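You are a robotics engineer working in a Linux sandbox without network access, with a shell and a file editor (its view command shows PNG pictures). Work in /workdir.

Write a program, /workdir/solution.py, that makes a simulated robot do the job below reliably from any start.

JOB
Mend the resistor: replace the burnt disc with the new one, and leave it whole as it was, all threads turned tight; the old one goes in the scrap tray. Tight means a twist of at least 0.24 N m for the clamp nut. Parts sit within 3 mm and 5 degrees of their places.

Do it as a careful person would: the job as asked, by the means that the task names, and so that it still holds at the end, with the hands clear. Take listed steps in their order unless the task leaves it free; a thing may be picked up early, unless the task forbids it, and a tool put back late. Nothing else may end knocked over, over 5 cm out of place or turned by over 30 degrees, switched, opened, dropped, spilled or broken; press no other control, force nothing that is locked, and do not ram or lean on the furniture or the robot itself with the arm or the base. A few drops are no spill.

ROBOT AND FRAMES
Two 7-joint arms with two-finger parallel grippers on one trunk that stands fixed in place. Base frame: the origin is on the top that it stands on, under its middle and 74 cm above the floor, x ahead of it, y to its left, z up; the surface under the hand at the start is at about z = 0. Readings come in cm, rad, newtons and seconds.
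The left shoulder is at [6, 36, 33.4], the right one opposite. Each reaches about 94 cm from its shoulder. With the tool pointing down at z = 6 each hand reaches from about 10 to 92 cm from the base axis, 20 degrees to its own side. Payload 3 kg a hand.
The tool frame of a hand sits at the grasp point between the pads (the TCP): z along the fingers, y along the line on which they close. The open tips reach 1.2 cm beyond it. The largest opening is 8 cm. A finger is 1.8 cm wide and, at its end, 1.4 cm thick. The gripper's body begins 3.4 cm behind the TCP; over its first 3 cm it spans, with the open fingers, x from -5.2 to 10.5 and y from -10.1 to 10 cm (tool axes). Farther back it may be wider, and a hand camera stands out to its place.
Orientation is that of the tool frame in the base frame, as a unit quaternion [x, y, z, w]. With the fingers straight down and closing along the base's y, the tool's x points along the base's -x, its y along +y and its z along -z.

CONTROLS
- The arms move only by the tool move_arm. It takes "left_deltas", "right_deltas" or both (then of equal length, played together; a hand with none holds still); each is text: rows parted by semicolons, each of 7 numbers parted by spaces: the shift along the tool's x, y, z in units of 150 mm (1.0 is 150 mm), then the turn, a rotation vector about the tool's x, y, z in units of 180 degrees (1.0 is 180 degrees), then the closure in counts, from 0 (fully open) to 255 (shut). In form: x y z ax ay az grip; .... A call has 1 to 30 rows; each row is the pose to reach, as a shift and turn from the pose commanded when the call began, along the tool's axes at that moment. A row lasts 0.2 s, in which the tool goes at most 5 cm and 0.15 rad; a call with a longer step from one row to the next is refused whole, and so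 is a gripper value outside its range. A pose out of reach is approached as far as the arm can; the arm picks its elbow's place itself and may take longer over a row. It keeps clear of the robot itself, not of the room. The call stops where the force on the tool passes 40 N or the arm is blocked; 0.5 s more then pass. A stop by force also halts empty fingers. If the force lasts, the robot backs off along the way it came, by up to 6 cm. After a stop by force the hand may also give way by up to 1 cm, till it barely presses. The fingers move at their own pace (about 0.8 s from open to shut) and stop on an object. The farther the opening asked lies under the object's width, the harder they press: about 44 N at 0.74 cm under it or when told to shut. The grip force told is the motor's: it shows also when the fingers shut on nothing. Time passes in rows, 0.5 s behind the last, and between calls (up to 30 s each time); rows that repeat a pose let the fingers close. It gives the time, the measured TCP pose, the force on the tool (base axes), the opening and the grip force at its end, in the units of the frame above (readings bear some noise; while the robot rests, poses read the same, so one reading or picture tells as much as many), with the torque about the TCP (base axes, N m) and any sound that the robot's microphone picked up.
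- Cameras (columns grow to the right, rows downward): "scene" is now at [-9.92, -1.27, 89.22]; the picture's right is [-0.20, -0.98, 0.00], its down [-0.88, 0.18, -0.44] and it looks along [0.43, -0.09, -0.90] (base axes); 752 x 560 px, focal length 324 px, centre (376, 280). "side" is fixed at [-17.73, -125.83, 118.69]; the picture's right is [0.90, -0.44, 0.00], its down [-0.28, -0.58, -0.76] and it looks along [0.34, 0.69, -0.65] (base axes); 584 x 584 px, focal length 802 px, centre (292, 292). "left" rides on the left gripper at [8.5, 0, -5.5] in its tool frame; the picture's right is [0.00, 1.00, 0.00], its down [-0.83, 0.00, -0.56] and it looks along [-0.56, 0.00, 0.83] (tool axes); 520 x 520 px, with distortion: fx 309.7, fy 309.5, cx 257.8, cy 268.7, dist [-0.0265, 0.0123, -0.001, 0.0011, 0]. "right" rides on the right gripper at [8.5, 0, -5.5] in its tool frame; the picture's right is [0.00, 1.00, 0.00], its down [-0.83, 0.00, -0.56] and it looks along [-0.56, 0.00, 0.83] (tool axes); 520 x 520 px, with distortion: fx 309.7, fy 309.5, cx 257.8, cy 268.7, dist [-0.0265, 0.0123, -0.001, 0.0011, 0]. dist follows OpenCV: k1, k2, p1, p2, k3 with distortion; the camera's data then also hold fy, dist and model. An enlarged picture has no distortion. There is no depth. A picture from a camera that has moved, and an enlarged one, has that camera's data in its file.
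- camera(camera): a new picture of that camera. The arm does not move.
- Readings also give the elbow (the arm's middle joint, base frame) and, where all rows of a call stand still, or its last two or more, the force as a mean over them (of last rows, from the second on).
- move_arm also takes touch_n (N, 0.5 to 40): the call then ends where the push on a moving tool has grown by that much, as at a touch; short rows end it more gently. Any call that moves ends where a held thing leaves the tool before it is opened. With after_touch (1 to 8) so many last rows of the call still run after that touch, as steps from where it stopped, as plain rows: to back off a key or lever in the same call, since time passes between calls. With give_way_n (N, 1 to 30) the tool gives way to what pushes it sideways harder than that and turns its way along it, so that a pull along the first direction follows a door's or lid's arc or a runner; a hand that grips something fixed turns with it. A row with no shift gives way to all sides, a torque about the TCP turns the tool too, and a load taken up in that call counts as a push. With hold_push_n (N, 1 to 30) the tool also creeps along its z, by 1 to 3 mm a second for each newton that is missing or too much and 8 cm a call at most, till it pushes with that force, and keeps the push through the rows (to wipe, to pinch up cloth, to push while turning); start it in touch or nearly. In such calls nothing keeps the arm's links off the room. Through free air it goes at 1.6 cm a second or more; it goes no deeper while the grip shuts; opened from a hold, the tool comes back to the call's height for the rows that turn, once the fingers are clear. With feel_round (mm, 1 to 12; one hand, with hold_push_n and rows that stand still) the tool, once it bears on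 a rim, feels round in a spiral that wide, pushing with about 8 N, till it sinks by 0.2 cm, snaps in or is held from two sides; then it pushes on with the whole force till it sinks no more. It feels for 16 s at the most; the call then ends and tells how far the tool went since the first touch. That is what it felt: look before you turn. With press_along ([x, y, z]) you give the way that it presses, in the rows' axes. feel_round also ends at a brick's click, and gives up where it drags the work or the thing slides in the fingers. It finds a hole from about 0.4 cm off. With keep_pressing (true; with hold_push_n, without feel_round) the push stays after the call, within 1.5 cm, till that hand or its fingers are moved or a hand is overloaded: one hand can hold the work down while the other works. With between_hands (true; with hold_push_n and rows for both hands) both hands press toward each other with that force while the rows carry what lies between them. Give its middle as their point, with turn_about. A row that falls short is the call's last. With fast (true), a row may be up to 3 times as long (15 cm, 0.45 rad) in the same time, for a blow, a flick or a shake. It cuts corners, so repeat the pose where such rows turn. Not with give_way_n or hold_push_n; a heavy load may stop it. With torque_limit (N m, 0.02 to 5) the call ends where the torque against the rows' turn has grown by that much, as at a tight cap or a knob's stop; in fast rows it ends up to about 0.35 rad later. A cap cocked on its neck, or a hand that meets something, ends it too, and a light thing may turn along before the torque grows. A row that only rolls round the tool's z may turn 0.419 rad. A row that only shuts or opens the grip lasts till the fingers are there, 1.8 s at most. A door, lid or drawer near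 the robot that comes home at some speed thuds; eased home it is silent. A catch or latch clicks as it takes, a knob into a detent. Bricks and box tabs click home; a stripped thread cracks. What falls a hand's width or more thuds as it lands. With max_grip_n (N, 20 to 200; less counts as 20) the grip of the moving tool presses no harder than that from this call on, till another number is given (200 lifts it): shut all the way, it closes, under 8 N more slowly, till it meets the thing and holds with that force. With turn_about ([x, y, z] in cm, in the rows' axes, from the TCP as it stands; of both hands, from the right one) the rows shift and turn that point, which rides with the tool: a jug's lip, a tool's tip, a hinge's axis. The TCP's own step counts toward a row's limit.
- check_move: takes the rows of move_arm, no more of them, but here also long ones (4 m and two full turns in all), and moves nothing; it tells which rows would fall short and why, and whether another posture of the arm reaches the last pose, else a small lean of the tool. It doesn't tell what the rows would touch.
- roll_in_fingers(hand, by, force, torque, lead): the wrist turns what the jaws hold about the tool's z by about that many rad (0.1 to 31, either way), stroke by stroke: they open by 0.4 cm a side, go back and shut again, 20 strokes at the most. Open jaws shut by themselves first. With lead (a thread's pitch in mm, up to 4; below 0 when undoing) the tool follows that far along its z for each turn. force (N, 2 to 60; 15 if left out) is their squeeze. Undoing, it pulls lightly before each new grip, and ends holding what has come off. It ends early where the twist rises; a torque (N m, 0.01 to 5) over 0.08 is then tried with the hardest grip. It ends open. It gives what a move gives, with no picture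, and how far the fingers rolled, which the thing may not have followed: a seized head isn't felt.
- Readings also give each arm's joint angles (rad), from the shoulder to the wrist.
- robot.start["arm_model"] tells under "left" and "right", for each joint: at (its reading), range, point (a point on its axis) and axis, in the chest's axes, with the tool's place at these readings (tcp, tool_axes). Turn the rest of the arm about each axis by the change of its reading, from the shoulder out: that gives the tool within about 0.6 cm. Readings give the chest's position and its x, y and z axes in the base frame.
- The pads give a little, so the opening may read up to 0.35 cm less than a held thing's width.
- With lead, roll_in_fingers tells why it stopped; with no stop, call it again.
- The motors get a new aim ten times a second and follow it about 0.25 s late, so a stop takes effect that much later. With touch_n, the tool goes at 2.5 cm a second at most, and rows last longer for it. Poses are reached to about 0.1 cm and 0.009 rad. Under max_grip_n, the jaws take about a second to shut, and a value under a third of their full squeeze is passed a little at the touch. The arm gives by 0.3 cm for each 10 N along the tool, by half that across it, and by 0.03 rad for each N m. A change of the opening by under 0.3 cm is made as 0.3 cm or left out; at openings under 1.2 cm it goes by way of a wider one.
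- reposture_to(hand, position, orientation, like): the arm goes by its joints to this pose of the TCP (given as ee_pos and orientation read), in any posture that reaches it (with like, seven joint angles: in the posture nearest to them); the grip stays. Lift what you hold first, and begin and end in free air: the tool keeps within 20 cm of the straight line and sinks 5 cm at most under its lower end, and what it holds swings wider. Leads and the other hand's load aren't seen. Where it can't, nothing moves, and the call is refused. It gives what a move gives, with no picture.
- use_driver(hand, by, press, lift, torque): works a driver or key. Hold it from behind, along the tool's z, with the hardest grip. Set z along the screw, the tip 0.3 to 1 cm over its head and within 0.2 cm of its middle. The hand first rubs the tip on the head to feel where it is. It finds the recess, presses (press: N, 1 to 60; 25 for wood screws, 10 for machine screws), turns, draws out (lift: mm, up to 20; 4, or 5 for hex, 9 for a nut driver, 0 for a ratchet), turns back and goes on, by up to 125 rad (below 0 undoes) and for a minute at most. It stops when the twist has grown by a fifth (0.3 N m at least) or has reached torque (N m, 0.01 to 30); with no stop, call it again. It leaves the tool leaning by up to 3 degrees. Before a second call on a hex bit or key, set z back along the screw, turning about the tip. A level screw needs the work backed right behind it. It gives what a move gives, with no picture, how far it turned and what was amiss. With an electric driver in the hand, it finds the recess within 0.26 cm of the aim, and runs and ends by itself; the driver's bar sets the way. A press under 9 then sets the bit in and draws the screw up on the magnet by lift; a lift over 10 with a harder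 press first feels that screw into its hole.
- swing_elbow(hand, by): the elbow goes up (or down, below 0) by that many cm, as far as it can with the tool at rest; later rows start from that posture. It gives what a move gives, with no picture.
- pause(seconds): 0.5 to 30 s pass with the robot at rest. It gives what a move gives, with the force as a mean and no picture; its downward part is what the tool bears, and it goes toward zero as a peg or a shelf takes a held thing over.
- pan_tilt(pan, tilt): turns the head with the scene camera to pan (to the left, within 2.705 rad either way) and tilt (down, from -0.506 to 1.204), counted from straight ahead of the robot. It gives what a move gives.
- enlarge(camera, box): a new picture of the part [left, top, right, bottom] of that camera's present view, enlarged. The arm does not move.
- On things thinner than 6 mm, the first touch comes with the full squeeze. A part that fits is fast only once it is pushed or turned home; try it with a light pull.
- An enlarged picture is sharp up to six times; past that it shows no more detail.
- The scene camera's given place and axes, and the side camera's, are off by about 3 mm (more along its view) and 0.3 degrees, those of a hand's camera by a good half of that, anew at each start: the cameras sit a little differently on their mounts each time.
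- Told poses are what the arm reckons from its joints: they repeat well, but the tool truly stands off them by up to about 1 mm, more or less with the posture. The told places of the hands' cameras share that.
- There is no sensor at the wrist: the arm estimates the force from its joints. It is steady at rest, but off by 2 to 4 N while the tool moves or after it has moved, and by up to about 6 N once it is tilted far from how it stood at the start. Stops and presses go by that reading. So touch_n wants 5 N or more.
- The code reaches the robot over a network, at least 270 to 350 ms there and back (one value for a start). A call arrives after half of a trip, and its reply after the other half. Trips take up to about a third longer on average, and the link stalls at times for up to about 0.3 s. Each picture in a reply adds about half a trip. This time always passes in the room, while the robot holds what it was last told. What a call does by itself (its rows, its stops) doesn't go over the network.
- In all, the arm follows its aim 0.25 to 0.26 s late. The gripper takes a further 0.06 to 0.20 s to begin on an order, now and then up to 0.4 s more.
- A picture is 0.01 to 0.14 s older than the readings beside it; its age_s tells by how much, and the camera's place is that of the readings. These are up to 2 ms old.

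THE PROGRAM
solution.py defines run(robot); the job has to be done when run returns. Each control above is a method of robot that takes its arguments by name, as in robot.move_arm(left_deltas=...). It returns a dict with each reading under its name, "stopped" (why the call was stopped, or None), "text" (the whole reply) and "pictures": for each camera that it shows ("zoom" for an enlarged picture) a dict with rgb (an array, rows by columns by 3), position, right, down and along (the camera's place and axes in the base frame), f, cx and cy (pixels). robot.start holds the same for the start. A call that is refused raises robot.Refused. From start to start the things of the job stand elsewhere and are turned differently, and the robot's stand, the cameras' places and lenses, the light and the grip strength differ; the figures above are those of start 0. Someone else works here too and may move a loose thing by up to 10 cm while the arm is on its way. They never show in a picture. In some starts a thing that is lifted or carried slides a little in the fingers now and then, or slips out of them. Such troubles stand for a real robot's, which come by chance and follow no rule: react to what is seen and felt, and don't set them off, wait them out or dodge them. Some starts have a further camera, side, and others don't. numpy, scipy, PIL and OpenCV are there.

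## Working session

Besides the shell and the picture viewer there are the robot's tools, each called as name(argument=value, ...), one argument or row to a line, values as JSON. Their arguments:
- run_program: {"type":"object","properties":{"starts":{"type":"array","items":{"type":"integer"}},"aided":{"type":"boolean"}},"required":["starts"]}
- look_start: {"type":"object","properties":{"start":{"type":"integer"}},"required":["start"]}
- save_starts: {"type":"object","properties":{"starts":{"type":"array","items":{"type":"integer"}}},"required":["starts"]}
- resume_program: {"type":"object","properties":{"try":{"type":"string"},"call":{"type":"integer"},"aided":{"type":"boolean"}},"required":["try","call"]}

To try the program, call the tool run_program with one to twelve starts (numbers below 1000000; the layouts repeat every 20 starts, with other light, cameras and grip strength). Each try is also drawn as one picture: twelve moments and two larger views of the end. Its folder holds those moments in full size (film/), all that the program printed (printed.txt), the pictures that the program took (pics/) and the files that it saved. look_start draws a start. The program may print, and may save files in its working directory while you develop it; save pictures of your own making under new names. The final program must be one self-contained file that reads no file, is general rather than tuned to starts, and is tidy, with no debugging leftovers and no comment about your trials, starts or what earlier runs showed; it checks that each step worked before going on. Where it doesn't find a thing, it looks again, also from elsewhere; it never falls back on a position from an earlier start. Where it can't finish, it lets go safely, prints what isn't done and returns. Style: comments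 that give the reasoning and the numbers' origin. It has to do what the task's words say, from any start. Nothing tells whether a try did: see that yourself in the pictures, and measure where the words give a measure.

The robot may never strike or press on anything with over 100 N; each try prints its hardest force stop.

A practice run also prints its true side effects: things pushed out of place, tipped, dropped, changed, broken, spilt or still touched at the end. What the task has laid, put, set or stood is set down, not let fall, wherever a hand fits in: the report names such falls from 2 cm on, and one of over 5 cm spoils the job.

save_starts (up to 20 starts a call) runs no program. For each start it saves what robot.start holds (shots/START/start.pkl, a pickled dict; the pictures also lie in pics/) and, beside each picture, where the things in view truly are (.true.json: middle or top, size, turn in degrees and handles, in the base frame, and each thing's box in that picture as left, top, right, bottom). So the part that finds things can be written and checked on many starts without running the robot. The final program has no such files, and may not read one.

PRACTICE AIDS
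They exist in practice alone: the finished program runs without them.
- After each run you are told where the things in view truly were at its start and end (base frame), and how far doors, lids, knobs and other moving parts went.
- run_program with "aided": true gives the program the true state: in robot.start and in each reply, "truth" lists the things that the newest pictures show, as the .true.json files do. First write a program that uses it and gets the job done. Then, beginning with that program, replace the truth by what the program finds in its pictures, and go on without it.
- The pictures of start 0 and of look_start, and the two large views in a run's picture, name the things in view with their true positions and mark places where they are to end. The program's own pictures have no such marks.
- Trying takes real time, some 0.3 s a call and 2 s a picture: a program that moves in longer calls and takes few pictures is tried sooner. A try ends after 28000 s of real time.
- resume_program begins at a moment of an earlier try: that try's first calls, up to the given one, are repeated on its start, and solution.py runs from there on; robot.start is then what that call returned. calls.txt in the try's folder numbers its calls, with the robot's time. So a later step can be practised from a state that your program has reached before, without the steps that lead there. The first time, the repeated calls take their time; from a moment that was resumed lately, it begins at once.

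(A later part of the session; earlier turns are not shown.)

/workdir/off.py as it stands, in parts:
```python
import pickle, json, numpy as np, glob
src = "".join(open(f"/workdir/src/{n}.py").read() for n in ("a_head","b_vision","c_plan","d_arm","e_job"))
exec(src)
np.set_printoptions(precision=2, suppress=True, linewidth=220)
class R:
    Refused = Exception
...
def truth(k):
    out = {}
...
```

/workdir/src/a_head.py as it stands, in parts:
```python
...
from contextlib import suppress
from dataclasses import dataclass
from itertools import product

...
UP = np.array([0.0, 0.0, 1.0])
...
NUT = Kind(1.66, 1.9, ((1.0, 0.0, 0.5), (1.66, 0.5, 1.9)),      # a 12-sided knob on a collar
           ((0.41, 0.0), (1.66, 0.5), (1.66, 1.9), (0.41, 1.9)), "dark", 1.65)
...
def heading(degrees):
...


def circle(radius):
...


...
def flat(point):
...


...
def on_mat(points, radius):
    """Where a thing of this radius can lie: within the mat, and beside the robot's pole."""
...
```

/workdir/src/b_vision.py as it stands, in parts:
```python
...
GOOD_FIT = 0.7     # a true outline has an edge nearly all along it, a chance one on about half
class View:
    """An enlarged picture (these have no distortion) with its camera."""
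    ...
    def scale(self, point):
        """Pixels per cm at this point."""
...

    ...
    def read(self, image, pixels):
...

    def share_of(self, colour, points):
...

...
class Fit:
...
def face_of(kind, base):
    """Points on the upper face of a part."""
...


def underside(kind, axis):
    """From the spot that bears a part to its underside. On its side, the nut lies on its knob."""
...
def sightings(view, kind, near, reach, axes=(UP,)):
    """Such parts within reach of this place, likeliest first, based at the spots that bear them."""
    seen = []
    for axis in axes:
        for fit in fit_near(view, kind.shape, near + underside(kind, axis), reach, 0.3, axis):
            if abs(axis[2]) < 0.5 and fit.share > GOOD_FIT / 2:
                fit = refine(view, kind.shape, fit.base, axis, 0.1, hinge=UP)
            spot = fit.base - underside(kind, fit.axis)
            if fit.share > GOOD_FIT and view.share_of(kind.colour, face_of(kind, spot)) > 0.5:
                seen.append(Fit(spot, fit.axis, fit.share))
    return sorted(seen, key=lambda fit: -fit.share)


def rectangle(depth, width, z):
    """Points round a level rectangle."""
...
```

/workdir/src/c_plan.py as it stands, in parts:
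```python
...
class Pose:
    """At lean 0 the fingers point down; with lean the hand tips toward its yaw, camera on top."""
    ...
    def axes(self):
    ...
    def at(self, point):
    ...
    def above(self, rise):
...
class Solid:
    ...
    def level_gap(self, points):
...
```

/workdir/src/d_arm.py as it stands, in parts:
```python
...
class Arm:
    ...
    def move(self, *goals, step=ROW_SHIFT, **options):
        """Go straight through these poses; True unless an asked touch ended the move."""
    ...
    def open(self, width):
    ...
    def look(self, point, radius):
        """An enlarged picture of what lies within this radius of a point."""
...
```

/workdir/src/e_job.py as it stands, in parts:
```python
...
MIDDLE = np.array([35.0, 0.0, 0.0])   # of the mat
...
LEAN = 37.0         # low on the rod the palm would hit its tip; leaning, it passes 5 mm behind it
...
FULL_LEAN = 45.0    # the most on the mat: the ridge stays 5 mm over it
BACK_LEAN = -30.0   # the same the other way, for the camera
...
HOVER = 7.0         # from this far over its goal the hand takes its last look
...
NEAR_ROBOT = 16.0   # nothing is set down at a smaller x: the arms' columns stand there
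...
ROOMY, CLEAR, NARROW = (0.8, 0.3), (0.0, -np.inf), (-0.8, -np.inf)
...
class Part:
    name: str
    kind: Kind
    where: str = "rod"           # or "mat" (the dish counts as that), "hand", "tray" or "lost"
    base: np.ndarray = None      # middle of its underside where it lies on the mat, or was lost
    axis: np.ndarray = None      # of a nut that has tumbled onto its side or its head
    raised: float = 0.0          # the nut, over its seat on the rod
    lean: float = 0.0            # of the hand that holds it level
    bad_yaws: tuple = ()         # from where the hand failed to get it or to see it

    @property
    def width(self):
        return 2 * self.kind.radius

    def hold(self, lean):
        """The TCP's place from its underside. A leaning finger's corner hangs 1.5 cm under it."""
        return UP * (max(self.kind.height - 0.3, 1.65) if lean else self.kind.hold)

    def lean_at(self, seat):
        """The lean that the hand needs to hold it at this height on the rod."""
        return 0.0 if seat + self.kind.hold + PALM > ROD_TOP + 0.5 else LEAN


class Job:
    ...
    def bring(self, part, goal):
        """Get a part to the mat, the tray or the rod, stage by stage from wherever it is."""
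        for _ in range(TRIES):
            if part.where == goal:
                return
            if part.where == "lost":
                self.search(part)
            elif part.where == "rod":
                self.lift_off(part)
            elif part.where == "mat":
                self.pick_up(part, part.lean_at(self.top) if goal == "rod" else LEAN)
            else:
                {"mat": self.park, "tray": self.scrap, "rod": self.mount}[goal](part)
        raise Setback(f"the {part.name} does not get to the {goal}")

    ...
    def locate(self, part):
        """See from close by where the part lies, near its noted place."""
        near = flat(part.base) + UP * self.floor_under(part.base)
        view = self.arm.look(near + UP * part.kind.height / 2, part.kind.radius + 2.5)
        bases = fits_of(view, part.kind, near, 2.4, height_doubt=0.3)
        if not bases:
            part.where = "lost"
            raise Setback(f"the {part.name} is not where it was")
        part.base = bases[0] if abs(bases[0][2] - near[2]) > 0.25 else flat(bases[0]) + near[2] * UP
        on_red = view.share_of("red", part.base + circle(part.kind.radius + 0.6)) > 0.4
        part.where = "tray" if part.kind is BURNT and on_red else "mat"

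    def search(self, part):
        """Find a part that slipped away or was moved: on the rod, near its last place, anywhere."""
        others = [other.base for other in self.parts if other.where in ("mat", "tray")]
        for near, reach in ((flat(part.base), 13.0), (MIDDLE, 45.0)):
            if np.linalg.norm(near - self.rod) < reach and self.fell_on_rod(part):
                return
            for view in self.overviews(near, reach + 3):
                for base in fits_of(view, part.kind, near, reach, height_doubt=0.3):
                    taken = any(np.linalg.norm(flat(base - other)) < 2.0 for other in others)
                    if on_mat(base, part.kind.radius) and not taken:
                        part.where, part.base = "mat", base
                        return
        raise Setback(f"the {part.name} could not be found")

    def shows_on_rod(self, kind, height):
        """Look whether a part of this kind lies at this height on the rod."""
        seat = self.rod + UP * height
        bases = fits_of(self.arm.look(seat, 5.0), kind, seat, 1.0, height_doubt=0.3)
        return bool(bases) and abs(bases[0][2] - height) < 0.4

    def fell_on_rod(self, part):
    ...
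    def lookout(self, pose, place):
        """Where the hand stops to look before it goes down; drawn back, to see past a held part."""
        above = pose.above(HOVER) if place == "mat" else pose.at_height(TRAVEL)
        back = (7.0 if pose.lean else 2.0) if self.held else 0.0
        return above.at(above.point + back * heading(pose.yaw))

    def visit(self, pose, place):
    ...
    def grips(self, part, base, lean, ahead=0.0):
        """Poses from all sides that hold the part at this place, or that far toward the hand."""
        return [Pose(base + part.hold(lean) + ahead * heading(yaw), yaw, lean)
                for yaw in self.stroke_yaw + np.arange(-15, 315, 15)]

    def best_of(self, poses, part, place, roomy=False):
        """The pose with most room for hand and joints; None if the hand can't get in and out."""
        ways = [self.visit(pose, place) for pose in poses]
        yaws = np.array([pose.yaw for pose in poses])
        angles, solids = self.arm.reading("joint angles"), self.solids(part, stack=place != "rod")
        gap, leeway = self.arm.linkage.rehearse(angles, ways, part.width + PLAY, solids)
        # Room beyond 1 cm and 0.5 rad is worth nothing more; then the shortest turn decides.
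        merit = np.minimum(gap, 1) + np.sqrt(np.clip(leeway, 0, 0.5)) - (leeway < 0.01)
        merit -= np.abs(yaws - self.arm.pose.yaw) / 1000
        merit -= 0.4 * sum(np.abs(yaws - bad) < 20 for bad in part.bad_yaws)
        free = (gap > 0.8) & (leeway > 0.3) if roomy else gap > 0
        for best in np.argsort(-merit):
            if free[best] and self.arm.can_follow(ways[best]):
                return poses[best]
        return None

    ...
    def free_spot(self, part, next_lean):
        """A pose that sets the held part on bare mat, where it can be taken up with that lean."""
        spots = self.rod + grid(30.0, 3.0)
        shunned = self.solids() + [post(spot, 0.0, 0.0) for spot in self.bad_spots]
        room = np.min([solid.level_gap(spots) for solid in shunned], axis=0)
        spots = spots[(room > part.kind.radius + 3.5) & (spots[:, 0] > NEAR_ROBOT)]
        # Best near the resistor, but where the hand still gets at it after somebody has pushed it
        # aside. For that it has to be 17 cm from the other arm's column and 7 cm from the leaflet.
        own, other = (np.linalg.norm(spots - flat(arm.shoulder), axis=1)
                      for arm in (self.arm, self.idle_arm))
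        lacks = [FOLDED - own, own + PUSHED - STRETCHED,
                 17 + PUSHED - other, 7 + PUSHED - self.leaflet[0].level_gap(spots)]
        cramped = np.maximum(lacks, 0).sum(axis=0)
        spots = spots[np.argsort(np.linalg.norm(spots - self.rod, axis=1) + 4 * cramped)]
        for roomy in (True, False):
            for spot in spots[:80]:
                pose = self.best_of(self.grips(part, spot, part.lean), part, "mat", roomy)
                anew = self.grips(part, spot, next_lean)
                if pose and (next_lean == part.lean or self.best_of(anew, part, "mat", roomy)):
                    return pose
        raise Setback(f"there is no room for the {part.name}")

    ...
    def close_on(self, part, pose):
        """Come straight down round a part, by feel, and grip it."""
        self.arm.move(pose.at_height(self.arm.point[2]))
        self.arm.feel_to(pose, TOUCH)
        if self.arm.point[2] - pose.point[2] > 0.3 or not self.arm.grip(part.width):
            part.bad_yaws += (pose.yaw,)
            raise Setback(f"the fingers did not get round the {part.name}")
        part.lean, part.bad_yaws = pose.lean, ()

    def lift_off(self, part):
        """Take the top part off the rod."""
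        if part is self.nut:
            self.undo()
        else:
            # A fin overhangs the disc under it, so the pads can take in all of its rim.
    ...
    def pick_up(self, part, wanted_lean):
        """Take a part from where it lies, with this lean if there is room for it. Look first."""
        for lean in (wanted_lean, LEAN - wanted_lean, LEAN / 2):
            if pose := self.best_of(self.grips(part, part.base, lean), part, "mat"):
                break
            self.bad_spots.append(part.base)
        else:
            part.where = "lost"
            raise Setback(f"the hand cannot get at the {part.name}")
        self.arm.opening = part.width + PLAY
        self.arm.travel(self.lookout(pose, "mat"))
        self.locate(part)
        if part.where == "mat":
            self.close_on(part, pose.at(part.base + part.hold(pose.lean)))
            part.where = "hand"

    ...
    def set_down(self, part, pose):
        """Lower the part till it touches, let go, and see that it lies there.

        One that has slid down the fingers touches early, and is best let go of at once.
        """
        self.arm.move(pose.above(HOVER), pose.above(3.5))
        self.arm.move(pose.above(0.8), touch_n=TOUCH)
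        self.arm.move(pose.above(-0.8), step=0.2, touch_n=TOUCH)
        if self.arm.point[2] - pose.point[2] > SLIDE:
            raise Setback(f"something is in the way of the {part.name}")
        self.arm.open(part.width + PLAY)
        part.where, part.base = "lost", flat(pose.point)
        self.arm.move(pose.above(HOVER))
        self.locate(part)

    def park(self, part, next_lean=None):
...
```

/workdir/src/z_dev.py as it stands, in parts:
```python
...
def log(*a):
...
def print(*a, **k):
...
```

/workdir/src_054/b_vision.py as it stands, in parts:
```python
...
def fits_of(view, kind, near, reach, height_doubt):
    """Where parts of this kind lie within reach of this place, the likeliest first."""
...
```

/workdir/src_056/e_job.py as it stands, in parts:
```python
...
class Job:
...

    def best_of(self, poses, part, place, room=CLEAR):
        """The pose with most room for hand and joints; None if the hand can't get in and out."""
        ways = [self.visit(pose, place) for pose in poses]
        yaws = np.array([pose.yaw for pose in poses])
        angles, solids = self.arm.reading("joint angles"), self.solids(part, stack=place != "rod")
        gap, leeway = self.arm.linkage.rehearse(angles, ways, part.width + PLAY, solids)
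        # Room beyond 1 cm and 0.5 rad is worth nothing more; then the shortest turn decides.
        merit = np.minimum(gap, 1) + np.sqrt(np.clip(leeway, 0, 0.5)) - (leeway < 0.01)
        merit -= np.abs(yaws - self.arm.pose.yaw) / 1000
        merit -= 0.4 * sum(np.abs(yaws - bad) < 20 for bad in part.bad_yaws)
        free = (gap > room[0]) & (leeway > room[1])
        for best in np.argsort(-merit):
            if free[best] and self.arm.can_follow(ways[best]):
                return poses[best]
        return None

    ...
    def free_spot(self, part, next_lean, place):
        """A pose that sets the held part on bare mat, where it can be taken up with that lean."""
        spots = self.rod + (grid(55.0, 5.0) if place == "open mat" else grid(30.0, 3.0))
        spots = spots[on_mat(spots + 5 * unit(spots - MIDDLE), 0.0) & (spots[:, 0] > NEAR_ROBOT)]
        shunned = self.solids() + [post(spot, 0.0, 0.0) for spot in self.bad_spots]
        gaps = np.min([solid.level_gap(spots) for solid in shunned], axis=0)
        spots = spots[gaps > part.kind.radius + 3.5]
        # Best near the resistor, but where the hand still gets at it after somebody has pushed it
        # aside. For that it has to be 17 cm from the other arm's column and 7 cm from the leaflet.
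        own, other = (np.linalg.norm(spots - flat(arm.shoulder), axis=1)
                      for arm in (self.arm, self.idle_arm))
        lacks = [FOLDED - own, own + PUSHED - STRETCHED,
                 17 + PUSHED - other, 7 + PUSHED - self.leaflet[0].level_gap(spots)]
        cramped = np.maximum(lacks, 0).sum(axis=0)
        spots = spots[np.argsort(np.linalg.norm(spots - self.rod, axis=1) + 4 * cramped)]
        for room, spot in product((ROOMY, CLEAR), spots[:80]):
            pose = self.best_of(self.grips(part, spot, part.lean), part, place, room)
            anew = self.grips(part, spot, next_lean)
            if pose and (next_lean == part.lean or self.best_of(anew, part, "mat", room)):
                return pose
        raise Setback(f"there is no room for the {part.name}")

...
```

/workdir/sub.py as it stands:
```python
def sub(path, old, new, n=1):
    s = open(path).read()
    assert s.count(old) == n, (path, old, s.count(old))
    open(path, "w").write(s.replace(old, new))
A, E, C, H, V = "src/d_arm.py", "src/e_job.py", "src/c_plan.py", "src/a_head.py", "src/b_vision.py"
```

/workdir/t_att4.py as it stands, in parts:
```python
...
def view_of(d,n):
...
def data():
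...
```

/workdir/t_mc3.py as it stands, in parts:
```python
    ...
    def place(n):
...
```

```bash
cd /workdir && python3 - <<'EOF'
from sub import *
sub(H, "from dataclasses import dataclass\n", "from dataclasses import dataclass, field\n")
sub(E, '''    axis: np.ndarray = None      # of a nut that has tumbled onto its side or its head
    raised: float = 0.0 ''', '''    raised: float = 0.0 ''')
sub(E, '''    base: np.ndarray = None      # middle of its underside where it lies on the mat, or was lost
''', '''    base: np.ndarray = None      # the spot that bears it on the mat, or where it was lost
    axis: np.ndarray = field(default_factory=UP.copy)      # from its underside to its top
''')
sub(E, '''    def hold(self, lean):''', '''    @property
    def ways_to_lie(self):
        """Its possible axes. A dropped nut may stay on its head, or on its side in any heading."""
        return [UP, -UP, *circle(1.0)[::2]] if self.kind is NUT else [UP]

    def hold(self, lean):''')
sub(E, '''        """See from close by where the part lies, near its noted place."""''', '''        """See from close by where and how the part lies, near its noted place."""''')
sub(E, '''        bases = fits_of(view, part.kind, near, 2.4, height_doubt=0.3)
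        if not bases:
''', '''        seen = sightings(view, part.kind, near, 2.4, part.ways_to_lie)
        if not seen:
''')
sub(E, '''        part.base = bases[0] if abs(bases[0][2] - near[2]) > 0.25 else flat(bases[0]) + near[2] * UP
''', '''        # The nut's outline fits nearly as well the wrong way up, but then 5 mm off the floor.
        fit = max(seen, key=lambda fit: fit.share - abs(fit.base[2] - near[2]) / 3)
        part.base = fit.base if abs(fit.base[2] - near[2]) > 0.25 else flat(fit.base) + near[2] * UP
        part.axis = fit.axis
''')
sub(E, '''                for base in fits_of(view, part.kind, near, reach, height_doubt=0.3):
                    taken = any(np.linalg.norm(flat(base - other)) < 2.0 for other in others)
                    if on_mat(base, part.kind.radius) and not taken:
                        part.where, part.base = "mat", base
''', '''                for fit in sightings(view, part.kind, near, reach, part.ways_to_lie):
                    taken = any(np.linalg.norm(flat(fit.base - other)) < 2.0 for other in others)
                    if on_mat(fit.base, part.kind.radius) and not taken:
                        part.where, part.base, part.axis = "mat", fit.base, fit.axis
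''')
sub(E, '''        bases = fits_of(self.arm.look(seat, 5.0), kind, seat, 1.0, height_doubt=0.3)
        return bool(bases) and abs(bases[0][2] - height) < 0.4
''', '''        seen = sightings(self.arm.look(seat, 5.0), kind, seat, 1.0)
        return bool(seen) and abs(seen[0].base[2] - height) < 0.3
''')
sub(E, '''        back = (7.0 if pose.lean else 2.0) if self.held else 0.0
        return above.at(above.point + back * heading(pose.yaw))
''', '''        back = (7.0 if pose.lean > 0 else 2.0) if self.held else 0.0
        return Pose(above.point + back * heading(pose.yaw), pose.yaw, max(pose.lean, 0.0))
''')
sub(E, '''        return [Pose(base + part.hold(lean) + ahead * heading(yaw), yaw, lean)
                for yaw in self.stroke_yaw + np.arange(-15, 315, 15)]
''', '''        return [Pose(base + part.hold(lean) + ahead * heading(yaw), yaw, lean)
                for yaw in self.stroke_yaw + np.arange(-15, 315, 15) if part.squares_with(yaw)]
''')
sub(E, '''    def hold(self, lean):''', '''    def squares_with(self, yaw):
        """Whether a hand of this yaw shuts across its axis, within half of a 15 degree step."""
        return abs(self.axis @ heading(yaw + 90)) < np.sin(np.radians(8))

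    def hold(self, lean):''')
sub(E, "place, roomy=False):", "place, room=CLEAR):")
sub(E, "free = (gap > 0.8) & (leeway > 0.3) if roomy else gap > 0", "free = (gap > room[0]) & (leeway > room[1])")
sub(E, '''        room = np.min([solid.level_gap(spots) for solid in shunned], axis=0)
        spots = spots[(room > part.kind.radius + 3.5) & (spots[:, 0] > NEAR_ROBOT)]
''', '''        gaps = np.min([solid.level_gap(spots) for solid in shunned], axis=0)
        spots = spots[(gaps > part.kind.radius + 3.5) & (spots[:, 0] > NEAR_ROBOT)]
''')
sub(E, '''        for roomy in (True, False):
            for spot in spots[:80]:
                pose = self.best_of(self.grips(part, spot, part.lean), part, "mat", roomy)
                anew = self.grips(part, spot, next_lean)
                if pose and (next_lean == part.lean or self.best_of(anew, part, "mat", roomy)):
                    return pose
''', '''        for room, spot in product((ROOMY, CLEAR), spots[:80]):
            pose = self.best_of(self.grips(part, spot, part.lean), part, "mat", room)
            anew = self.grips(part, spot, next_lean)
            if pose and (next_lean == part.lean or self.best_of(anew, part, "mat", room)):
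                return pose
''')
sub(E, '''        part.lean, part.bad_yaws = pose.lean, ()
''', '''        part.lean, part.bad_yaws = pose.lean, ()
        if part.axis[2] < 0.5:
            # A tumbled nut is set down tipped toward its collar, and falls the rest by itself: from
            # its head onto its side if tipped by 65 degrees, from there onto its collar by 23.
            part.lean = FULL_LEAN if part.axis @ heading(pose.yaw) < -0.5 else BACK_LEAN
            part.axis = UP
''')
sub(E, '''        for lean in (wanted_lean, LEAN - wanted_lean, LEAN / 2):
            if pose := self.best_of(self.grips(part, part.base, lean), part, "mat"):
''', '''        axis, first = part.axis, FULL_LEAN if part.axis[2] < -0.5 else wanted_lean
        for room, lean in product((CLEAR, NARROW), (first, LEAN - wanted_lean, LEAN / 2)):
            if pose := self.best_of(self.grips(part, part.base, lean), part, "mat", room):
''')
sub(E, '''        if part.where == "mat":
            self.close_on(''', '''        # If it lies another way than it seemed to from afar, the grip has to be chosen anew.
        if part.where == "mat" and part.axis @ axis > 0.5 and part.squares_with(pose.yaw):
            self.close_on(''')
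sub(E, '''        self.arm.move(pose.above(HOVER))
        self.locate(part)
''', '''        self.arm.move(self.lookout(pose, "mat"))
        self.locate(part)
''')
EOF
sed -n '/def pick_up/,/def scrap/p' src/e_job.py
cat > t_att5.py <<'EOF'
from t_att4 import *
AX=[UP,-UP,*circle(1.0)[::2]]
def job(a):
    d,n,tilt,near=a; v,P=view_of(d,n); near=np.array(near)+[.4,-.3,0]
    t=time.process_time(); seen=sightings(v,NUT,near,2.4,AX); t=time.process_time()-t
    s="%3d %-12s %3d %.1fs"%(tilt,d[5:-1],n,t)
    key=lambda fit: fit.share-abs(fit.base[2]-near[2])/3
    if not seen: return s+" NONE"
    f=max(seen,key=key); rest=[g for g in seen if g.axis@f.axis<0.8]
    def show(f): return " %s %.2f z%5.2f key %.2f col %.2f"%("up" if f.axis[2]>.5 else "dn" if f.axis[2]<-.5 else "%4d"%round(np.degrees(np.arctan2(f.axis[1],f.axis[0]))),f.share,f.base[2]-near[2],key(f),v.share_of("dark",face_of(NUT,f.base)))
    ok=(tilt==0 and f.axis[2]>.5) or (tilt==180 and f.axis[2]<-.5) or (tilt==90 and f.axis@heading(-45)>.99)
    return s+("  ok " if ok else " BAD ")+show(f)+(" | "+show(max(rest,key=key)) if rest else "")
if __name__=="__main__":
    J=data(); J=sorted([j for j in J if j[2]>10],key=lambda j:j[2])+[j for j in J if j[2]<=10][-110::2]
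    with Pool(2) as p:
        for s in p.imap(job,J): print(s)
EOF
OMP_NUM_THREADS=1 timeout 570 python3 t_att5.py
```

```text
    def pick_up(self, part, wanted_lean):
        """Take a part from where it lies, with this lean if there is room for it. Look first."""
        axis, first = part.axis, FULL_LEAN if part.axis[2] < -0.5 else wanted_lean
        for room, lean in product((CLEAR, NARROW), (first, LEAN - wanted_lean, LEAN / 2)):
            if pose := self.best_of(self.grips(part, part.base, lean), part, "mat", room):
                break
            self.bad_spots.append(part.base)
        else:
            part.where = "lost"
            raise Setback(f"the hand cannot get at the {part.name}")
        self.arm.opening = part.width + PLAY
        self.arm.travel(self.lookout(pose, "mat"))
        self.locate(part)
        # If it lies another way than it seemed to from afar, the grip has to be chosen anew.
        if part.where == "mat" and part.axis @ axis > 0.5 and part.squares_with(pose.yaw):
            self.close_on(part, pose.at(part.base + part.hold(pose.lean)))
            part.where = "hand"

    # ---- Putting ----

    def set_down(self, part, pose):
        """Lower the part till it touches, let go, and see that it lies there.

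        One that has slid down the fingers touches early, and is best let go of at once.
        """
        self.arm.move(pose.above(HOVER), pose.above(3.5))
        self.arm.move(pose.above(0.8), touch_n=TOUCH)
        self.arm.move(pose.above(-0.8), step=0.2, touch_n=TOUCH)
        if self.arm.point[2] - pose.point[2] > SLIDE:
            raise Setback(f"something is in the way of the {part.name}")
        self.arm.open(part.width + PLAY)
        part.where, part.base = "lost", flat(pose.point)
        self.arm.move(self.lookout(pose, "mat"))
        self.locate(part)

    def park(self, part, next_lean=None):
        """Set the held part on the mat, to be taken up with that lean or else the present one."""
        pose = self.free_spot(part, part.lean if next_lean is None else next_lean)
        spot, reach = flat(pose.point), part.kind.radius + 1.5
        self.bad_spots.append(spot)      # until it has proved good
        self.arm.travel(self.lookout(pose, "mat"))
        if self.arm.look(spot, reach + 1).share_of("mat", spot + grid(reach, 0.5)) < 0.85:
            raise Setback(f"something lies where the {part.name} was to go")
        self.set_down(part, pose)
        self.bad_spots.pop()

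    def scrap(self, part):
 90 057_start38  126 1.5s BAD   136 0.99 z-0.01 key 0.99 col 0.75 |   -43 0.79 z 0.01 key 0.79 col 0.75
 90 057_start38  128 1.8s  ok   -43 0.97 z 0.00 key 0.97 col 0.97 |   137 0.86 z 0.04 key 0.84 col 0.94
 90 057_start38  130 1.8s  ok   -44 0.93 z 0.02 key 0.93 col 0.97 |   136 0.92 z-0.00 key 0.92 col 0.97
 90 057_start38  132 1.7s  ok   -44 0.99 z-0.01 key 0.99 col 0.72 |   136 0.83 z-0.00 key 0.83 col 0.72
 90 057_start38  134 1.7s  ok   -44 0.97 z 0.01 key 0.97 col 0.94 |   136 0.85 z 0.02 key 0.84 col 0.94
 90 057_start38  136 1.7s  ok   -44 0.99 z 0.02 key 0.99 col 0.92 |   136 0.86 z 0.04 key 0.85 col 0.92
 90 057_start38  138 1.7s  ok   -44 1.00 z-0.03 key 0.99 col 0.75
 90 057_start38  140 1.7s  ok   -43 0.99 z 0.02 key 0.98 col 0.75
 90 057_start38  142 1.8s BAD   136 0.85 z-0.03 key 0.84 col 0.61
 90 057_start38  144 1.5s BAD   136 0.80 z 0.02 key 0.79 col 0.69 |   -43 0.74 z-0.01 key 0.73 col 0.69
 90 057_start38  146 1.7s  ok   -45 0.97 z 0.02 key 0.97 col 0.69 |   136 0.89 z 0.00 key 0.89 col 0.72
 90 057_start38  148 1.7s  ok   -44 0.99 z 0.06 key 0.97 col 0.94 |   136 0.91 z-0.02 key 0.91 col 0.94
 90 057_start38  150 1.8s  ok   -43 0.99 z-0.03 key 0.98 col 0.94 |   136 0.87 z-0.05 key 0.86 col 0.94
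 90 057_start38  152 1.7s  ok   -43 0.95 z-0.01 key 0.95 col 0.92 |   136 0.77 z 0.04 key 0.75 col 0.92
 90 057_start38  154 1.8s  ok   -44 0.99 z-0.02 key 0.99 col 0.78 |   136 0.86 z-0.01 key 0.85 col 0.78
 90 057_start8   126 1.2s  ok   -44 0.79 z-0.02 key 0.79 col 0.75
 90 057_start8   128 1.7s  ok   -45 0.94 z-0.00 key 0.94 col 1.00 |   135 0.80 z 0.03 key 0.79 col 1.00
 90 057_start8   130 1.8s  ok   -45 0.99 z 0.09 key 0.96 col 0.97 |   136 0.95 z 0.07 key 0.93 col 0.92
 90 057_start8   132 1.4s  ok   -45 0.97 z 0.02 key 0.97 col 0.75 |   135 0.73 z-0.26 key 0.64 col 0.83
 90 057_start8   134 1.7s  ok   -45 0.96 z 0.03 key 0.95 col 1.00 |   135 0.83 z 0.01 key 0.82 col 1.00
 90 057_start8   136 1.7s  ok   -45 0.96 z-0.02 key 0.95 col 0.89 |   135 0.83 z 0.03 key 0.82 col 0.89
 90 057_start8   138 1.6s  ok   -45 0.98 z 0.04 key 0.96 col 0.72
 90 057_start8   140 1.5s  ok   -45 0.99 z-0.02 key 0.98 col 0.75
 90 057_start8   142 1.7s  ok   -45 0.96 z 0.03 key 0.95 col 0.69 |   135 0.79 z 0.03 key 0.78 col 0.67
 90 057_start8   144 1.3s  ok   -45 0.92 z 0.01 key 0.91 col 0.69 |   135 0.72 z-0.01 key 0.72 col 0.69
 90 057_start8   146 1.7s  ok   -45 0.97 z-0.00 key 0.97 col 0.94 |   135 0.86 z-0.02 key 0.85 col 0.94
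 90 057_start8   148 1.7s  ok   -46 0.99 z 0.02 key 0.99 col 1.00 |   136 0.89 z 0.03 key 0.88 col 1.00
 90 057_start8   150 1.8s  ok   -44 0.96 z 0.00 key 0.96 col 1.00 |   136 0.90 z-0.00 key 0.90 col 1.00
 90 057_start8   152 1.7s  ok   -44 0.96 z 0.01 key 0.96 col 0.97 |   136 0.83 z 0.05 key 0.81 col 1.00
 90 057_start8   154 1.7s  ok   -45 0.98 z-0.03 key 0.97 col 0.83 |   135 0.90 z 0.01 key 0.90 col 0.81
180 054_start63  290 1.7s  ok  dn 0.91 z 0.39 key 0.77 col 1.00 |   138 0.70 z-0.00 key 0.70 col 0.97
180 055_start3   120 1.6s  ok  dn 0.92 z-0.01 key 0.92 col 1.00 |  up 0.91 z-0.36 key 0.79 col 1.00
180 055_start3   123 1.8s  ok  dn 0.95 z-0.04 key 0.93 col 1.00 |    20 0.75 z 0.03 key 0.74 col 1.00
180 055_start3   138 1.8s  ok  dn 0.95 z-0.00 key 0.94 col 1.00 |    41 0.71 z-0.03 key 0.70 col 1.00
180 055_start9   126 1.0s  ok  dn 0.94 z-0.02 key 0.94 col 1.00 |  up 0.89 z-0.40 key 0.75 col 1.00
180 055_start9   129 1.5s  ok  dn 0.95 z-0.03 key 0.94 col 1.00
180 056_start1   120 1.7s  ok  dn 0.98 z 0.02 key 0.97 col 1.00 |  up 0.87 z-0.41 key 0.73 col 1.00
180 056_start1   123 1.6s  ok  dn 0.96 z-0.01 key 0.96 col 1.00 |  up 0.83 z-0.53 key 0.65 col 1.00
180 056_start1   135 1.7s  ok  dn 0.97 z-0.00 key 0.96 col 1.00 |  up 0.89 z-0.39 key 0.76 col 1.00
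180 056_start19  109 0.9s  ok  dn 0.92 z 0.00 key 0.91 col 1.00 |  up 0.87 z-0.38 key 0.74 col 1.00
180 056_start19  112 1.4s  ok  dn 0.92 z 0.05 key 0.90 col 1.00 |  up 0.80 z-0.35 key 0.69 col 1.00
180 056_start19  124 1.3s  ok  dn 0.93 z 0.06 key 0.90 col 1.00 |  up 0.78 z-0.40 key 0.65 col 1.00
180 056_start19  127 1.2s  ok  dn 0.97 z 0.22 key 0.89 col 1.00 |  up 0.82 z-0.38 key 0.70 col 1.00
180 056_start19  139 1.3s  ok  dn 0.98 z 0.20 key 0.91 col 1.00 |  up 0.81 z-0.38 key 0.68 col 1.00
180 056_start19  142 1.3s  ok  dn 0.93 z 0.04 key 0.91 col 1.00 |  up 0.82 z-0.40 key 0.68 col 1.00
180 056_start19  154 1.3s  ok  dn 0.95 z 0.04 key 0.93 col 1.00 |  up 0.78 z-0.36 key 0.66 col 1.00
180 056_start19  157 1.3s  ok  dn 0.93 z 0.05 key 0.92 col 1.00 |  up 0.80 z-0.39 key 0.67 col 1.00
180 056_start19  169 1.1s  ok  dn 0.93 z 0.03 key 0.92 col 1.00 |  up 0.81 z-0.39 key 0.68 col 1.00
180 056_start19  177 1.3s  ok  dn 0.95 z 0.03 key 0.94 col 1.00 |  up 0.82 z-0.39 key 0.69 col 1.00
180 056_start19  189 1.3s  ok  dn 0.95 z 0.02 key 0.95 col 1.00 |  up 0.82 z-0.39 key 0.69 col 1.00
180 056_start19  192 1.2s  ok  dn 0.96 z 0.03 key 0.95 col 1.00 |  up 0.78 z-0.38 key 0.66 col 1.00
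180 056_start19  219 1.3s  ok  dn 0.95 z 0.02 key 0.94 col 1.00 |  up 0.80 z-0.39 key 0.67 col 1.00
180 056_start19  222 1.2s  ok  dn 0.93 z 0.04 key 0.92 col 1.00 |  up 0.82 z-0.39 key 0.69 col 1.00
180 056_start19  234 1.1s  ok  dn 0.95 z 0.03 key 0.94 col 1.00 |  up 0.79 z-0.40 key 0.66 col 1.00
180 056_start6   110 0.9s  ok  dn 0.91 z 0.01 key 0.90 col 1.00 |  up 0.87 z-0.39 key 0.74 col 1.00
180 056_start6   113 1.3s  ok  dn 0.92 z 0.04 key 0.91 col 1.00 |  up 0.79 z-0.38 key 0.66 col 1.00
180 056_start6   126 0.0s NONE
180 056_start6   140 1.5s  ok  dn 0.92 z 0.06 key 0.90 col 1.00 |  up 0.80 z-0.40 key 0.66 col 1.00
180 056_start9   146 1.0s  ok  dn 0.92 z 0.01 key 0.92 col 1.00 |  up 0.88 z-0.37 key 0.75 col 1.00
180 056_start9   149 1.6s  ok  dn 0.95 z-0.02 key 0.95 col 1.00 |  up 0.78 z-0.41 key 0.64 col 1.00
180 056_start9   167 1.5s  ok  dn 0.94 z-0.02 key 0.93 col 1.00 |  up 0.76 z-0.40 key 0.63 col 1.00
  0 034_start55  224 1.4s  ok  up 0.95 z-0.01 key 0.95 col 1.00 |  dn 0.73 z 0.42 key 0.59 col 1.00
  0 036_start49   67 1.8s  ok  up 0.96 z 0.02 key 0.95 col 1.00 |   119 0.72 z-0.01 key 0.72 col 0.83
  0 037_start33   68 1.1s  ok  up 0.96 z 0.01 key 0.96 col 1.00
  0 037_start39   68 1.8s  ok  up 0.97 z 0.03 key 0.96 col 1.00 |    60 0.75 z-0.03 key 0.74 col 1.00
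  0 037_start40   67 1.8s  ok  up 0.96 z 0.01 key 0.96 col 1.00 |  dn 0.84 z 0.54 key 0.66 col 1.00
  0 037_start42   67 1.2s  ok  up 0.97 z-0.03 key 0.96 col 1.00 |  dn 0.76 z 0.41 key 0.62 col 1.00
  0 037_start44   67 1.7s  ok  up 0.99 z-0.02 key 0.98 col 1.00 |  dn 0.88 z 0.52 key 0.71 col 1.00
  0 037_start47   67 1.1s  ok  up 0.95 z-0.01 key 0.94 col 1.00
  0 037_start48   67 1.1s  ok  up 0.97 z 0.01 key 0.97 col 1.00
  0 037_start50   67 1.7s  ok  up 0.96 z-0.01 key 0.96 col 1.00
  0 037_start52   67 1.1s  ok  up 0.96 z 0.02 key 0.95 col 1.00 |  dn 0.78 z 0.53 key 0.60 col 1.00
  0 037_start53   68 1.7s  ok  up 0.93 z 0.03 key 0.92 col 1.00 |   -20 0.72 z-0.01 key 0.72 col 1.00
  0 037_start55   67 1.2s  ok  up 0.98 z-0.00 key 0.98 col 1.00
  0 037_start59   67 1.6s  ok  up 0.97 z 0.01 key 0.96 col 1.00 |  dn 0.80 z 0.49 key 0.64 col 1.00
  0 038_start33   83 1.0s  ok  up 0.97 z 0.02 key 0.97 col 1.00
  0 038_start39   83 1.7s  ok  up 0.96 z 0.01 key 0.95 col 1.00 |  dn 0.79 z-0.03 key 0.78 col 1.00
  0 038_start40   82 1.6s  ok  up 0.95 z 0.02 key 0.94 col 1.00
  0 038_start47   82 1.0s  ok  up 0.97 z 0.03 key 0.96 col 1.00
  0 038_start48   82 1.1s  ok  up 0.97 z 0.01 key 0.96 col 1.00
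  0 038_start53   83 1.7s  ok  up 0.96 z-0.00 key 0.96 col 1.00
  0 038_start55   82 1.1s  ok  up 0.97 z-0.01 key 0.96 col 1.00 |  dn 0.78 z 0.50 key 0.62 col 1.00
  0 038_start59   83 1.6s  ok  up 0.97 z 0.05 key 0.95 col 1.00
  0 042_start103  82 1.7s  ok  up 0.93 z 0.01 key 0.93 col 1.00 |  dn 0.72 z-0.06 key 0.70 col 1.00
  0 042_start105  82 1.0s  ok  up 0.97 z-0.02 key 0.97 col 1.00 |  dn 0.78 z 0.51 key 0.61 col 1.00
  0 042_start108  83 1.1s  ok  up 0.95 z 0.05 key 0.94 col 1.00
  0 042_start109  82 1.0s  ok  up 0.97 z 0.02 key 0.97 col 1.00 |  dn 0.73 z 0.50 key 0.56 col 1.00
  0 042_start61   82 1.4s  ok  up 0.95 z-0.00 key 0.94 col 1.00 |  dn 0.82 z 0.52 key 0.65 col 1.00
  0 042_start62   82 1.8s  ok  up 0.97 z 0.03 key 0.96 col 1.00 |   100 0.76 z 0.02 key 0.76 col 0.97
  0 042_start67   82 1.1s  ok  up 0.94 z 0.03 key 0.93 col 1.00
  0 042_start69   82 1.4s  ok  up 0.95 z-0.00 key 0.95 col 1.00
  0 042_start72   82 1.2s  ok  up 0.98 z-0.02 key 0.97 col 1.00 |  dn 0.78 z 0.49 key 0.62 col 1.00
  0 042_start73   83 1.1s  ok  up 0.95 z 0.00 key 0.95 col 1.00
  0 042_start76   82 1.8s  ok  up 0.98 z-0.02 key 0.97 col 1.00 |   -81 0.76 z-0.01 key 0.76 col 1.00
  0 042_start79   83 1.3s  ok  up 0.97 z-0.00 key 0.97 col 1.00
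  0 054_start224  82 1.7s  ok  up 0.95 z-0.03 key 0.94 col 1.00 |  dn 0.84 z 0.52 key 0.66 col 1.00
  0 054_start64  260 1.2s  ok  up 0.96 z 0.02 key 0.95 col 1.00 |  dn 0.82 z 0.55 key 0.64 col 1.00
  0 054_start64  279 1.2s  ok  up 0.95 z 0.02 key 0.94 col 1.00
  0 054_start66  262 1.3s  ok  up 0.93 z-0.01 key 0.92 col 1.00 |  dn 0.80 z 0.51 key 0.63 col 1.00
  0 054_start66  282 1.3s  ok  up 0.95 z 0.02 key 0.94 col 1.00
  0 054_start70  279 1.5s  ok  up 0.95 z 0.05 key 0.93 col 1.00
  0 054_start70  298 1.6s  ok  up 0.95 z 0.05 key 0.93 col 1.00 |  dn 0.79 z 0.54 key 0.61 col 1.00
  0 054_start77  266 1.2s  ok  up 0.94 z 0.02 key 0.93 col 1.00 |  dn 0.78 z 0.53 key 0.60 col 1.00
  0 054_start77  285 1.2s  ok  up 0.94 z 0.04 key 0.93 col 1.00 |  dn 0.75 z 0.53 key 0.57 col 1.00
  0 055_start3    85 1.8s  ok  up 0.97 z 0.01 key 0.96 col 1.00 |  -159 0.77 z 0.01 key 0.77 col 1.00
  0 055_start3   157 1.5s  ok  up 0.97 z-0.00 key 0.97 col 1.00 |  dn 0.88 z 0.39 key 0.75 col 1.00
  0 055_start3   172 1.8s  ok  up 0.95 z 0.05 key 0.93 col 1.00 |  dn 0.81 z 0.52 key 0.64 col 1.00
  0 055_start9    85 1.3s  ok  up 0.97 z 0.01 key 0.96 col 1.00 |  dn 0.79 z 0.49 key 0.63 col 1.00
  0 056_start1    86 1.5s  ok  up 0.98 z 0.01 key 0.98 col 1.00
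  0 056_start1   157 1.5s  ok  up 0.95 z 0.00 key 0.95 col 1.00 |  dn 0.84 z 0.49 key 0.68 col 1.00
  0 056_start13   94 1.3s  ok  up 0.95 z-0.01 key 0.94 col 1.00
  0 056_start13  163 1.3s  ok  up 0.96 z-0.01 key 0.96 col 1.00 |  dn 0.78 z 0.50 key 0.62 col 1.00
  0 056_start19  253 0.9s  ok  up 0.94 z 0.00 key 0.94 col 1.00 |  dn 0.93 z 0.62 key 0.73 col 1.00
  0 056_start2    83 1.8s  ok  up 0.96 z 0.04 key 0.95 col 1.00 |  dn 0.80 z-0.02 key 0.80 col 1.00
  0 056_start9   107 1.1s  ok  up 0.95 z 0.02 key 0.95 col 1.00 |  dn 0.78 z 0.54 key 0.59 col 1.00
  0 056_start9   186 0.9s  ok  up 0.94 z 0.01 key 0.94 col 1.00 |  dn 0.93 z 0.61 key 0.73 col 1.00
```

```bash
cd /workdir && cat > t_att6.py <<'EOF'
from off import *
import re, time, sys
from multiprocessing import Pool
AX=[UP,-UP,*circle(1.0)[::2]]
def job(a):
    d,n,cam=a
    try: P=pickle.load(open(d+"p%03d.pkl"%n,"rb"))
    except Exception: return d+" missing"
    v=View(P["pic"]); ray=v.axes[2]; near=flat(v.eye-ray*v.eye[2]/ray[2])
    half=v.size[1]/2/v.scale(near); reach=13.0 if half<25 else 45.0
    if reach>20: near=MIDDLE
    T={t["name"]+str(i):np.array(t["centre"]) for i,t in enumerate(P["truth"] or []) if "centre" in t}
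    t=time.process_time(); seen=[f for f in sightings(v,NUT,near,reach,AX) if on_mat(f.base,1.66)]; t=time.process_time()-t
    out=[]; 
    for f in seen:
        if any(np.linalg.norm(flat(f.base-o))<2 for o in out and [o[0] for o in out]): continue
        k=min(T,key=lambda k:np.linalg.norm(flat(T[k]-f.base))) if T else None
        out.append((f.base,"%s %.2f %s ~%s %.1f"%("up" if f.axis[2]>.5 else "dn" if f.axis[2]<-.5 else "sd",f.share,f.base.round(1).tolist(),k,np.linalg.norm(flat(T[k]-f.base)) if k else -1)))
    nut=[T[k].tolist() for k in T if k.startswith("clamp")]
    return "%s %d %s r%d %.0fs nut%s: %s"%(d[5:-1],n,cam,reach,t,nut,"; ".join(o[1] for o in out))
if __name__=="__main__":
    J=[]
    for f in sorted(glob.glob("runs/05[4-7]*/log.txt")+glob.glob("runs/04[2]*/log.txt")):
        L=open(f).read().split("\n"); d=f[:-7]; on=False; k=0
        for l in L:
            if l.startswith("search("): on=True
            elif l.startswith("   ->") or l.startswith("PRINT"): on=False
            m=re.match(r"  #(\d+) [\d. ]*enlarge \{'camera': '(\w+)'",l)
            if m and on and k<7: J.append((d,int(m.group(1)),m.group(2))); k+=1
    print(len(J),flush=True)
    with Pool(2) as p:
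        for s in p.imap(job,J[::-1][:70]): print(s,flush=True)
EOF
OMP_NUM_THREADS=1 timeout 570 python3 t_att6.py
```

```text
48
056_start9 103 scene r45 33s nut[[35.8, 26.3, 1.0]]: up 0.97 [36.4, 26.7, -0.1] ~clamp nut6 0.7; sd 0.78 [67.6, 13.6, -0.1] ~clamp nut6 34.3; sd 0.76 [47.2, -1.2, -0.0] ~blue disc0 21.2; sd 0.71 [44.0, -0.8, 0.0] ~blue disc0 18.0
056_start9 98 right r13 4s nut[[35.8, 26.3, 1.0]]: 
056_start9 95 right r13 2s nut[[35.8, 26.3, 1.0]]: 
056_start9 93 right r13 4s nut[[35.8, 26.3, 1.0]]: 
056_start9 91 right r13 1s nut[[35.8, 26.3, 1.0]]: 
056_start9 89 scene r13 4s nut[[35.8, 26.3, 1.0]]: sd 0.70 [43.3, -0.9, 0.0] ~blue disc0 17.3
056_start9 84 right r13 4s nut[[35.8, 26.3, 1.0]]: 
056_start6 136 scene r13 1s nut[[14.4, 14.3, 1.0]]: 
056_start4 106 scene r45 34s nut[[6.6, 4.2, 1.6]]: sd 0.78 [50.2, 11.6, -0.5] ~brass pressure plate5 22.6; sd 0.77 [52.9, -5.1, 0.0] ~brass pressure plate5 22.3; sd 0.72 [49.3, -5.1, 0.1] ~brass pressure plate5 18.7
056_start4 101 right r13 4s nut[[6.6, 4.2, 1.6]]: 
056_start4 98 right r13 2s nut[[6.6, 4.2, 1.6]]: 
056_start4 96 right r13 4s nut[[6.6, 4.2, 1.6]]: 
056_start4 94 right r13 1s nut[[6.6, 4.2, 1.6]]: 
056_start4 92 scene r13 4s nut[[6.6, 4.2, 1.6]]: 
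056_start4 87 right r13 4s nut[[6.6, 4.2, 1.6]]: 
056_start2 123 right r45 22s nut[[16.5, 4.3, 1.6]]: sd 0.88 [16.3, 5.0, -1.2] ~clamp nut6 0.7; sd 0.85 [49.3, -23.3, 0.1] ~leaflet9 8.3; sd 0.82 [47.0, -23.8, -0.1] ~leaflet9 9.8; sd 0.75 [23.5, -4.6, -0.6] ~blue disc0 2.7
056_start2 121 scene r45 33s nut[[16.5, 4.3, 1.6]]: 
056_start2 116 right r13 4s nut[[16.5, 4.3, 1.6]]: 
056_start2 113 right r13 2s nut[[16.5, 4.3, 1.6]]: 
056_start2 111 right r13 3s nut[[16.5, 4.3, 1.6]]: 
056_start2 109 right r13 0s nut[[16.5, 4.3, 1.6]]: 
056_start2 107 scene r13 3s nut[[16.5, 4.3, 1.6]]: 
056_start10 116 right r45 22s nut[[21.2, 14.1, 1.6]]: sd 0.86 [20.7, 14.2, 0.2] ~clamp nut6 0.5; sd 0.77 [28.6, -2.3, -0.2] ~blue disc0 3.0; sd 0.75 [30.6, -1.8, 0.4] ~blue disc0 1.4
056_start10 114 scene r45 34s nut[[21.2, 14.1, 1.6]]: sd 0.90 [51.8, 13.9, 0.2] ~blue disc0 25.2; sd 0.80 [21.0, 13.9, -0.1] ~clamp nut6 0.2; sd 0.75 [51.2, -2.6, -0.0] ~blue disc0 20.3; sd 0.73 [54.9, -2.5, 0.0] ~blue disc0 24.0; sd 0.73 [53.6, -6.3, -0.1] ~blue disc0 23.3
056_start10 109 right r13 4s nut[[21.2, 14.1, 1.6]]: 
056_start10 106 right r13 3s nut[[21.2, 14.1, 1.6]]: sd 0.92 [20.8, 14.2, 0.0] ~clamp nut6 0.4
056_start10 104 right r13 3s nut[[21.2, 14.1, 1.6]]: 
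056_start10 102 right r13 1s nut[[21.2, 14.1, 1.6]]: 
056_start10 100 scene r13 4s nut[[21.2, 14.1, 1.6]]: sd 0.96 [21.0, 13.9, -0.0] ~clamp nut6 0.3
054_start70 190 scene r13 3s nut[[19.0, 2.5, 1.0]]: 
054_start63 103 scene r45 34s nut[[18.6, 15.5, 1.4]]: sd 0.86 [52.3, 5.6, -0.1] ~blue disc4 24.0; dn 0.86 [18.8, 15.5, -0.1] ~clamp nut6 0.2; dn 0.71 [62.6, -22.6, -0.2] ~blue disc0 35.9
054_start63 98 right r13 4s nut[[18.6, 15.5, 1.4]]: 
054_start63 95 right r13 3s nut[[18.6, 15.5, 1.4]]: 
054_start63 93 right r13 4s nut[[18.6, 15.5, 1.4]]: 
054_start63 91 right r13 1s nut[[18.6, 15.5, 1.4]]: 
054_start63 89 scene r13 4s nut[[18.6, 15.5, 1.4]]: 
054_start63 84 right r13 4s nut[[18.6, 15.5, 1.4]]: 
054_start224 233 scene r13 4s nut[[19.2, 2.3, 1.0]]: 
054_start224 229 right r13 2s nut[[19.2, 2.3, 1.0]]: 
054_start224 221 scene r13 4s nut[[19.2, 2.3, 1.0]]: 
054_start224 217 right r13 3s nut[[19.2, 2.3, 1.0]]: sd 0.72 [27.1, -1.4, -0.0] ~blue disc0 4.2
054_start224 209 scene r13 4s nut[[19.2, 2.3, 1.0]]: 
054_start224 205 right r13 3s nut[[19.2, 2.3, 1.0]]: sd 0.78 [27.0, 1.3, -0.6] ~blue disc0 4.6
054_start224 197 scene r13 4s nut[[19.2, 2.3, 1.0]]: 
042_start79 175 scene r13 2s nut[[33.0, -4.5, 1.0]]: 
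042_start69 181 scene r13 0s nut[[34.9, 29.5, 1.0]]: 
042_start61 199 scene r13 4s nut[[18.9, -4.5, 1.0]]: up 0.97 [18.6, -4.4, 0.6] ~clamp nut6 0.3
042_start105 220 scene r13 3s nut[[19.0, 2.5, 1.0]]: 
```

```bash
cd /workdir && python3 - <<'EOF'
from sub import *
sub(V, '''            spot = fit.base - underside(kind, fit.axis)
            if fit.share > GOOD_FIT and view.share_of(kind.colour, face_of(kind, spot)) > 0.5:
                seen.append(Fit(spot, fit.axis, fit.share))
''', '''            spot = fit.base - underside(kind, fit.axis)
            coloured = view.share_of(kind.colour, face_of(kind, spot)) > 0.5
            # Of so many tumbled outlines, one or another fits the leaflet's print or the foot.
            apart = axis[2] > 0.5 or view.share_of("mat", spot + circle(2 * kind.radius)) > 0.5
            if fit.share > GOOD_FIT and coloured and apart:
                seen.append(Fit(spot, fit.axis, fit.share))
''')
EOF
OMP_NUM_THREADS=1 timeout 570 python3 t_att6.py | grep -v ": $"
```

```text
48
056_start9 103 scene r45 33s nut[[35.8, 26.3, 1.0]]: up 0.97 [36.4, 26.7, -0.1] ~clamp nut6 0.7
056_start2 123 right r45 23s nut[[16.5, 4.3, 1.6]]: sd 0.88 [16.3, 5.0, -1.2] ~clamp nut6 0.7
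056_start10 116 right r45 23s nut[[21.2, 14.1, 1.6]]: sd 0.86 [20.7, 14.2, 0.2] ~clamp nut6 0.5
056_start10 114 scene r45 34s nut[[21.2, 14.1, 1.6]]: sd 0.80 [21.0, 13.9, -0.1] ~clamp nut6 0.2
056_start10 106 right r13 3s nut[[21.2, 14.1, 1.6]]: sd 0.92 [20.8, 14.2, 0.0] ~clamp nut6 0.4
056_start10 100 scene r13 4s nut[[21.2, 14.1, 1.6]]: sd 0.96 [21.0, 13.9, -0.0] ~clamp nut6 0.3
054_start63 103 scene r45 33s nut[[18.6, 15.5, 1.4]]: up 0.84 [18.5, 15.3, 0.3] ~clamp nut6 0.2
042_start61 199 scene r13 4s nut[[18.9, -4.5, 1.0]]: up 0.97 [18.6, -4.4, 0.6] ~clamp nut6 0.3
```

```bash
cd /workdir && OMP_NUM_THREADS=1 timeout 570 python3 t_att5.py | grep -v " ok "
```

```text
 90 057_start38  126 1.5s BAD   136 0.99 z-0.01 key 0.99 col 0.75 |   -43 0.79 z 0.01 key 0.79 col 0.75
 90 057_start38  142 1.8s BAD   136 0.85 z-0.03 key 0.84 col 0.61
 90 057_start38  144 1.5s BAD   136 0.80 z 0.02 key 0.79 col 0.69 |   -43 0.74 z-0.01 key 0.73 col 0.69
180 054_start63  290 1.8s BAD  up 0.72 z-0.28 key 0.62 col 1.00
180 056_start6   126 0.1s NONE
```

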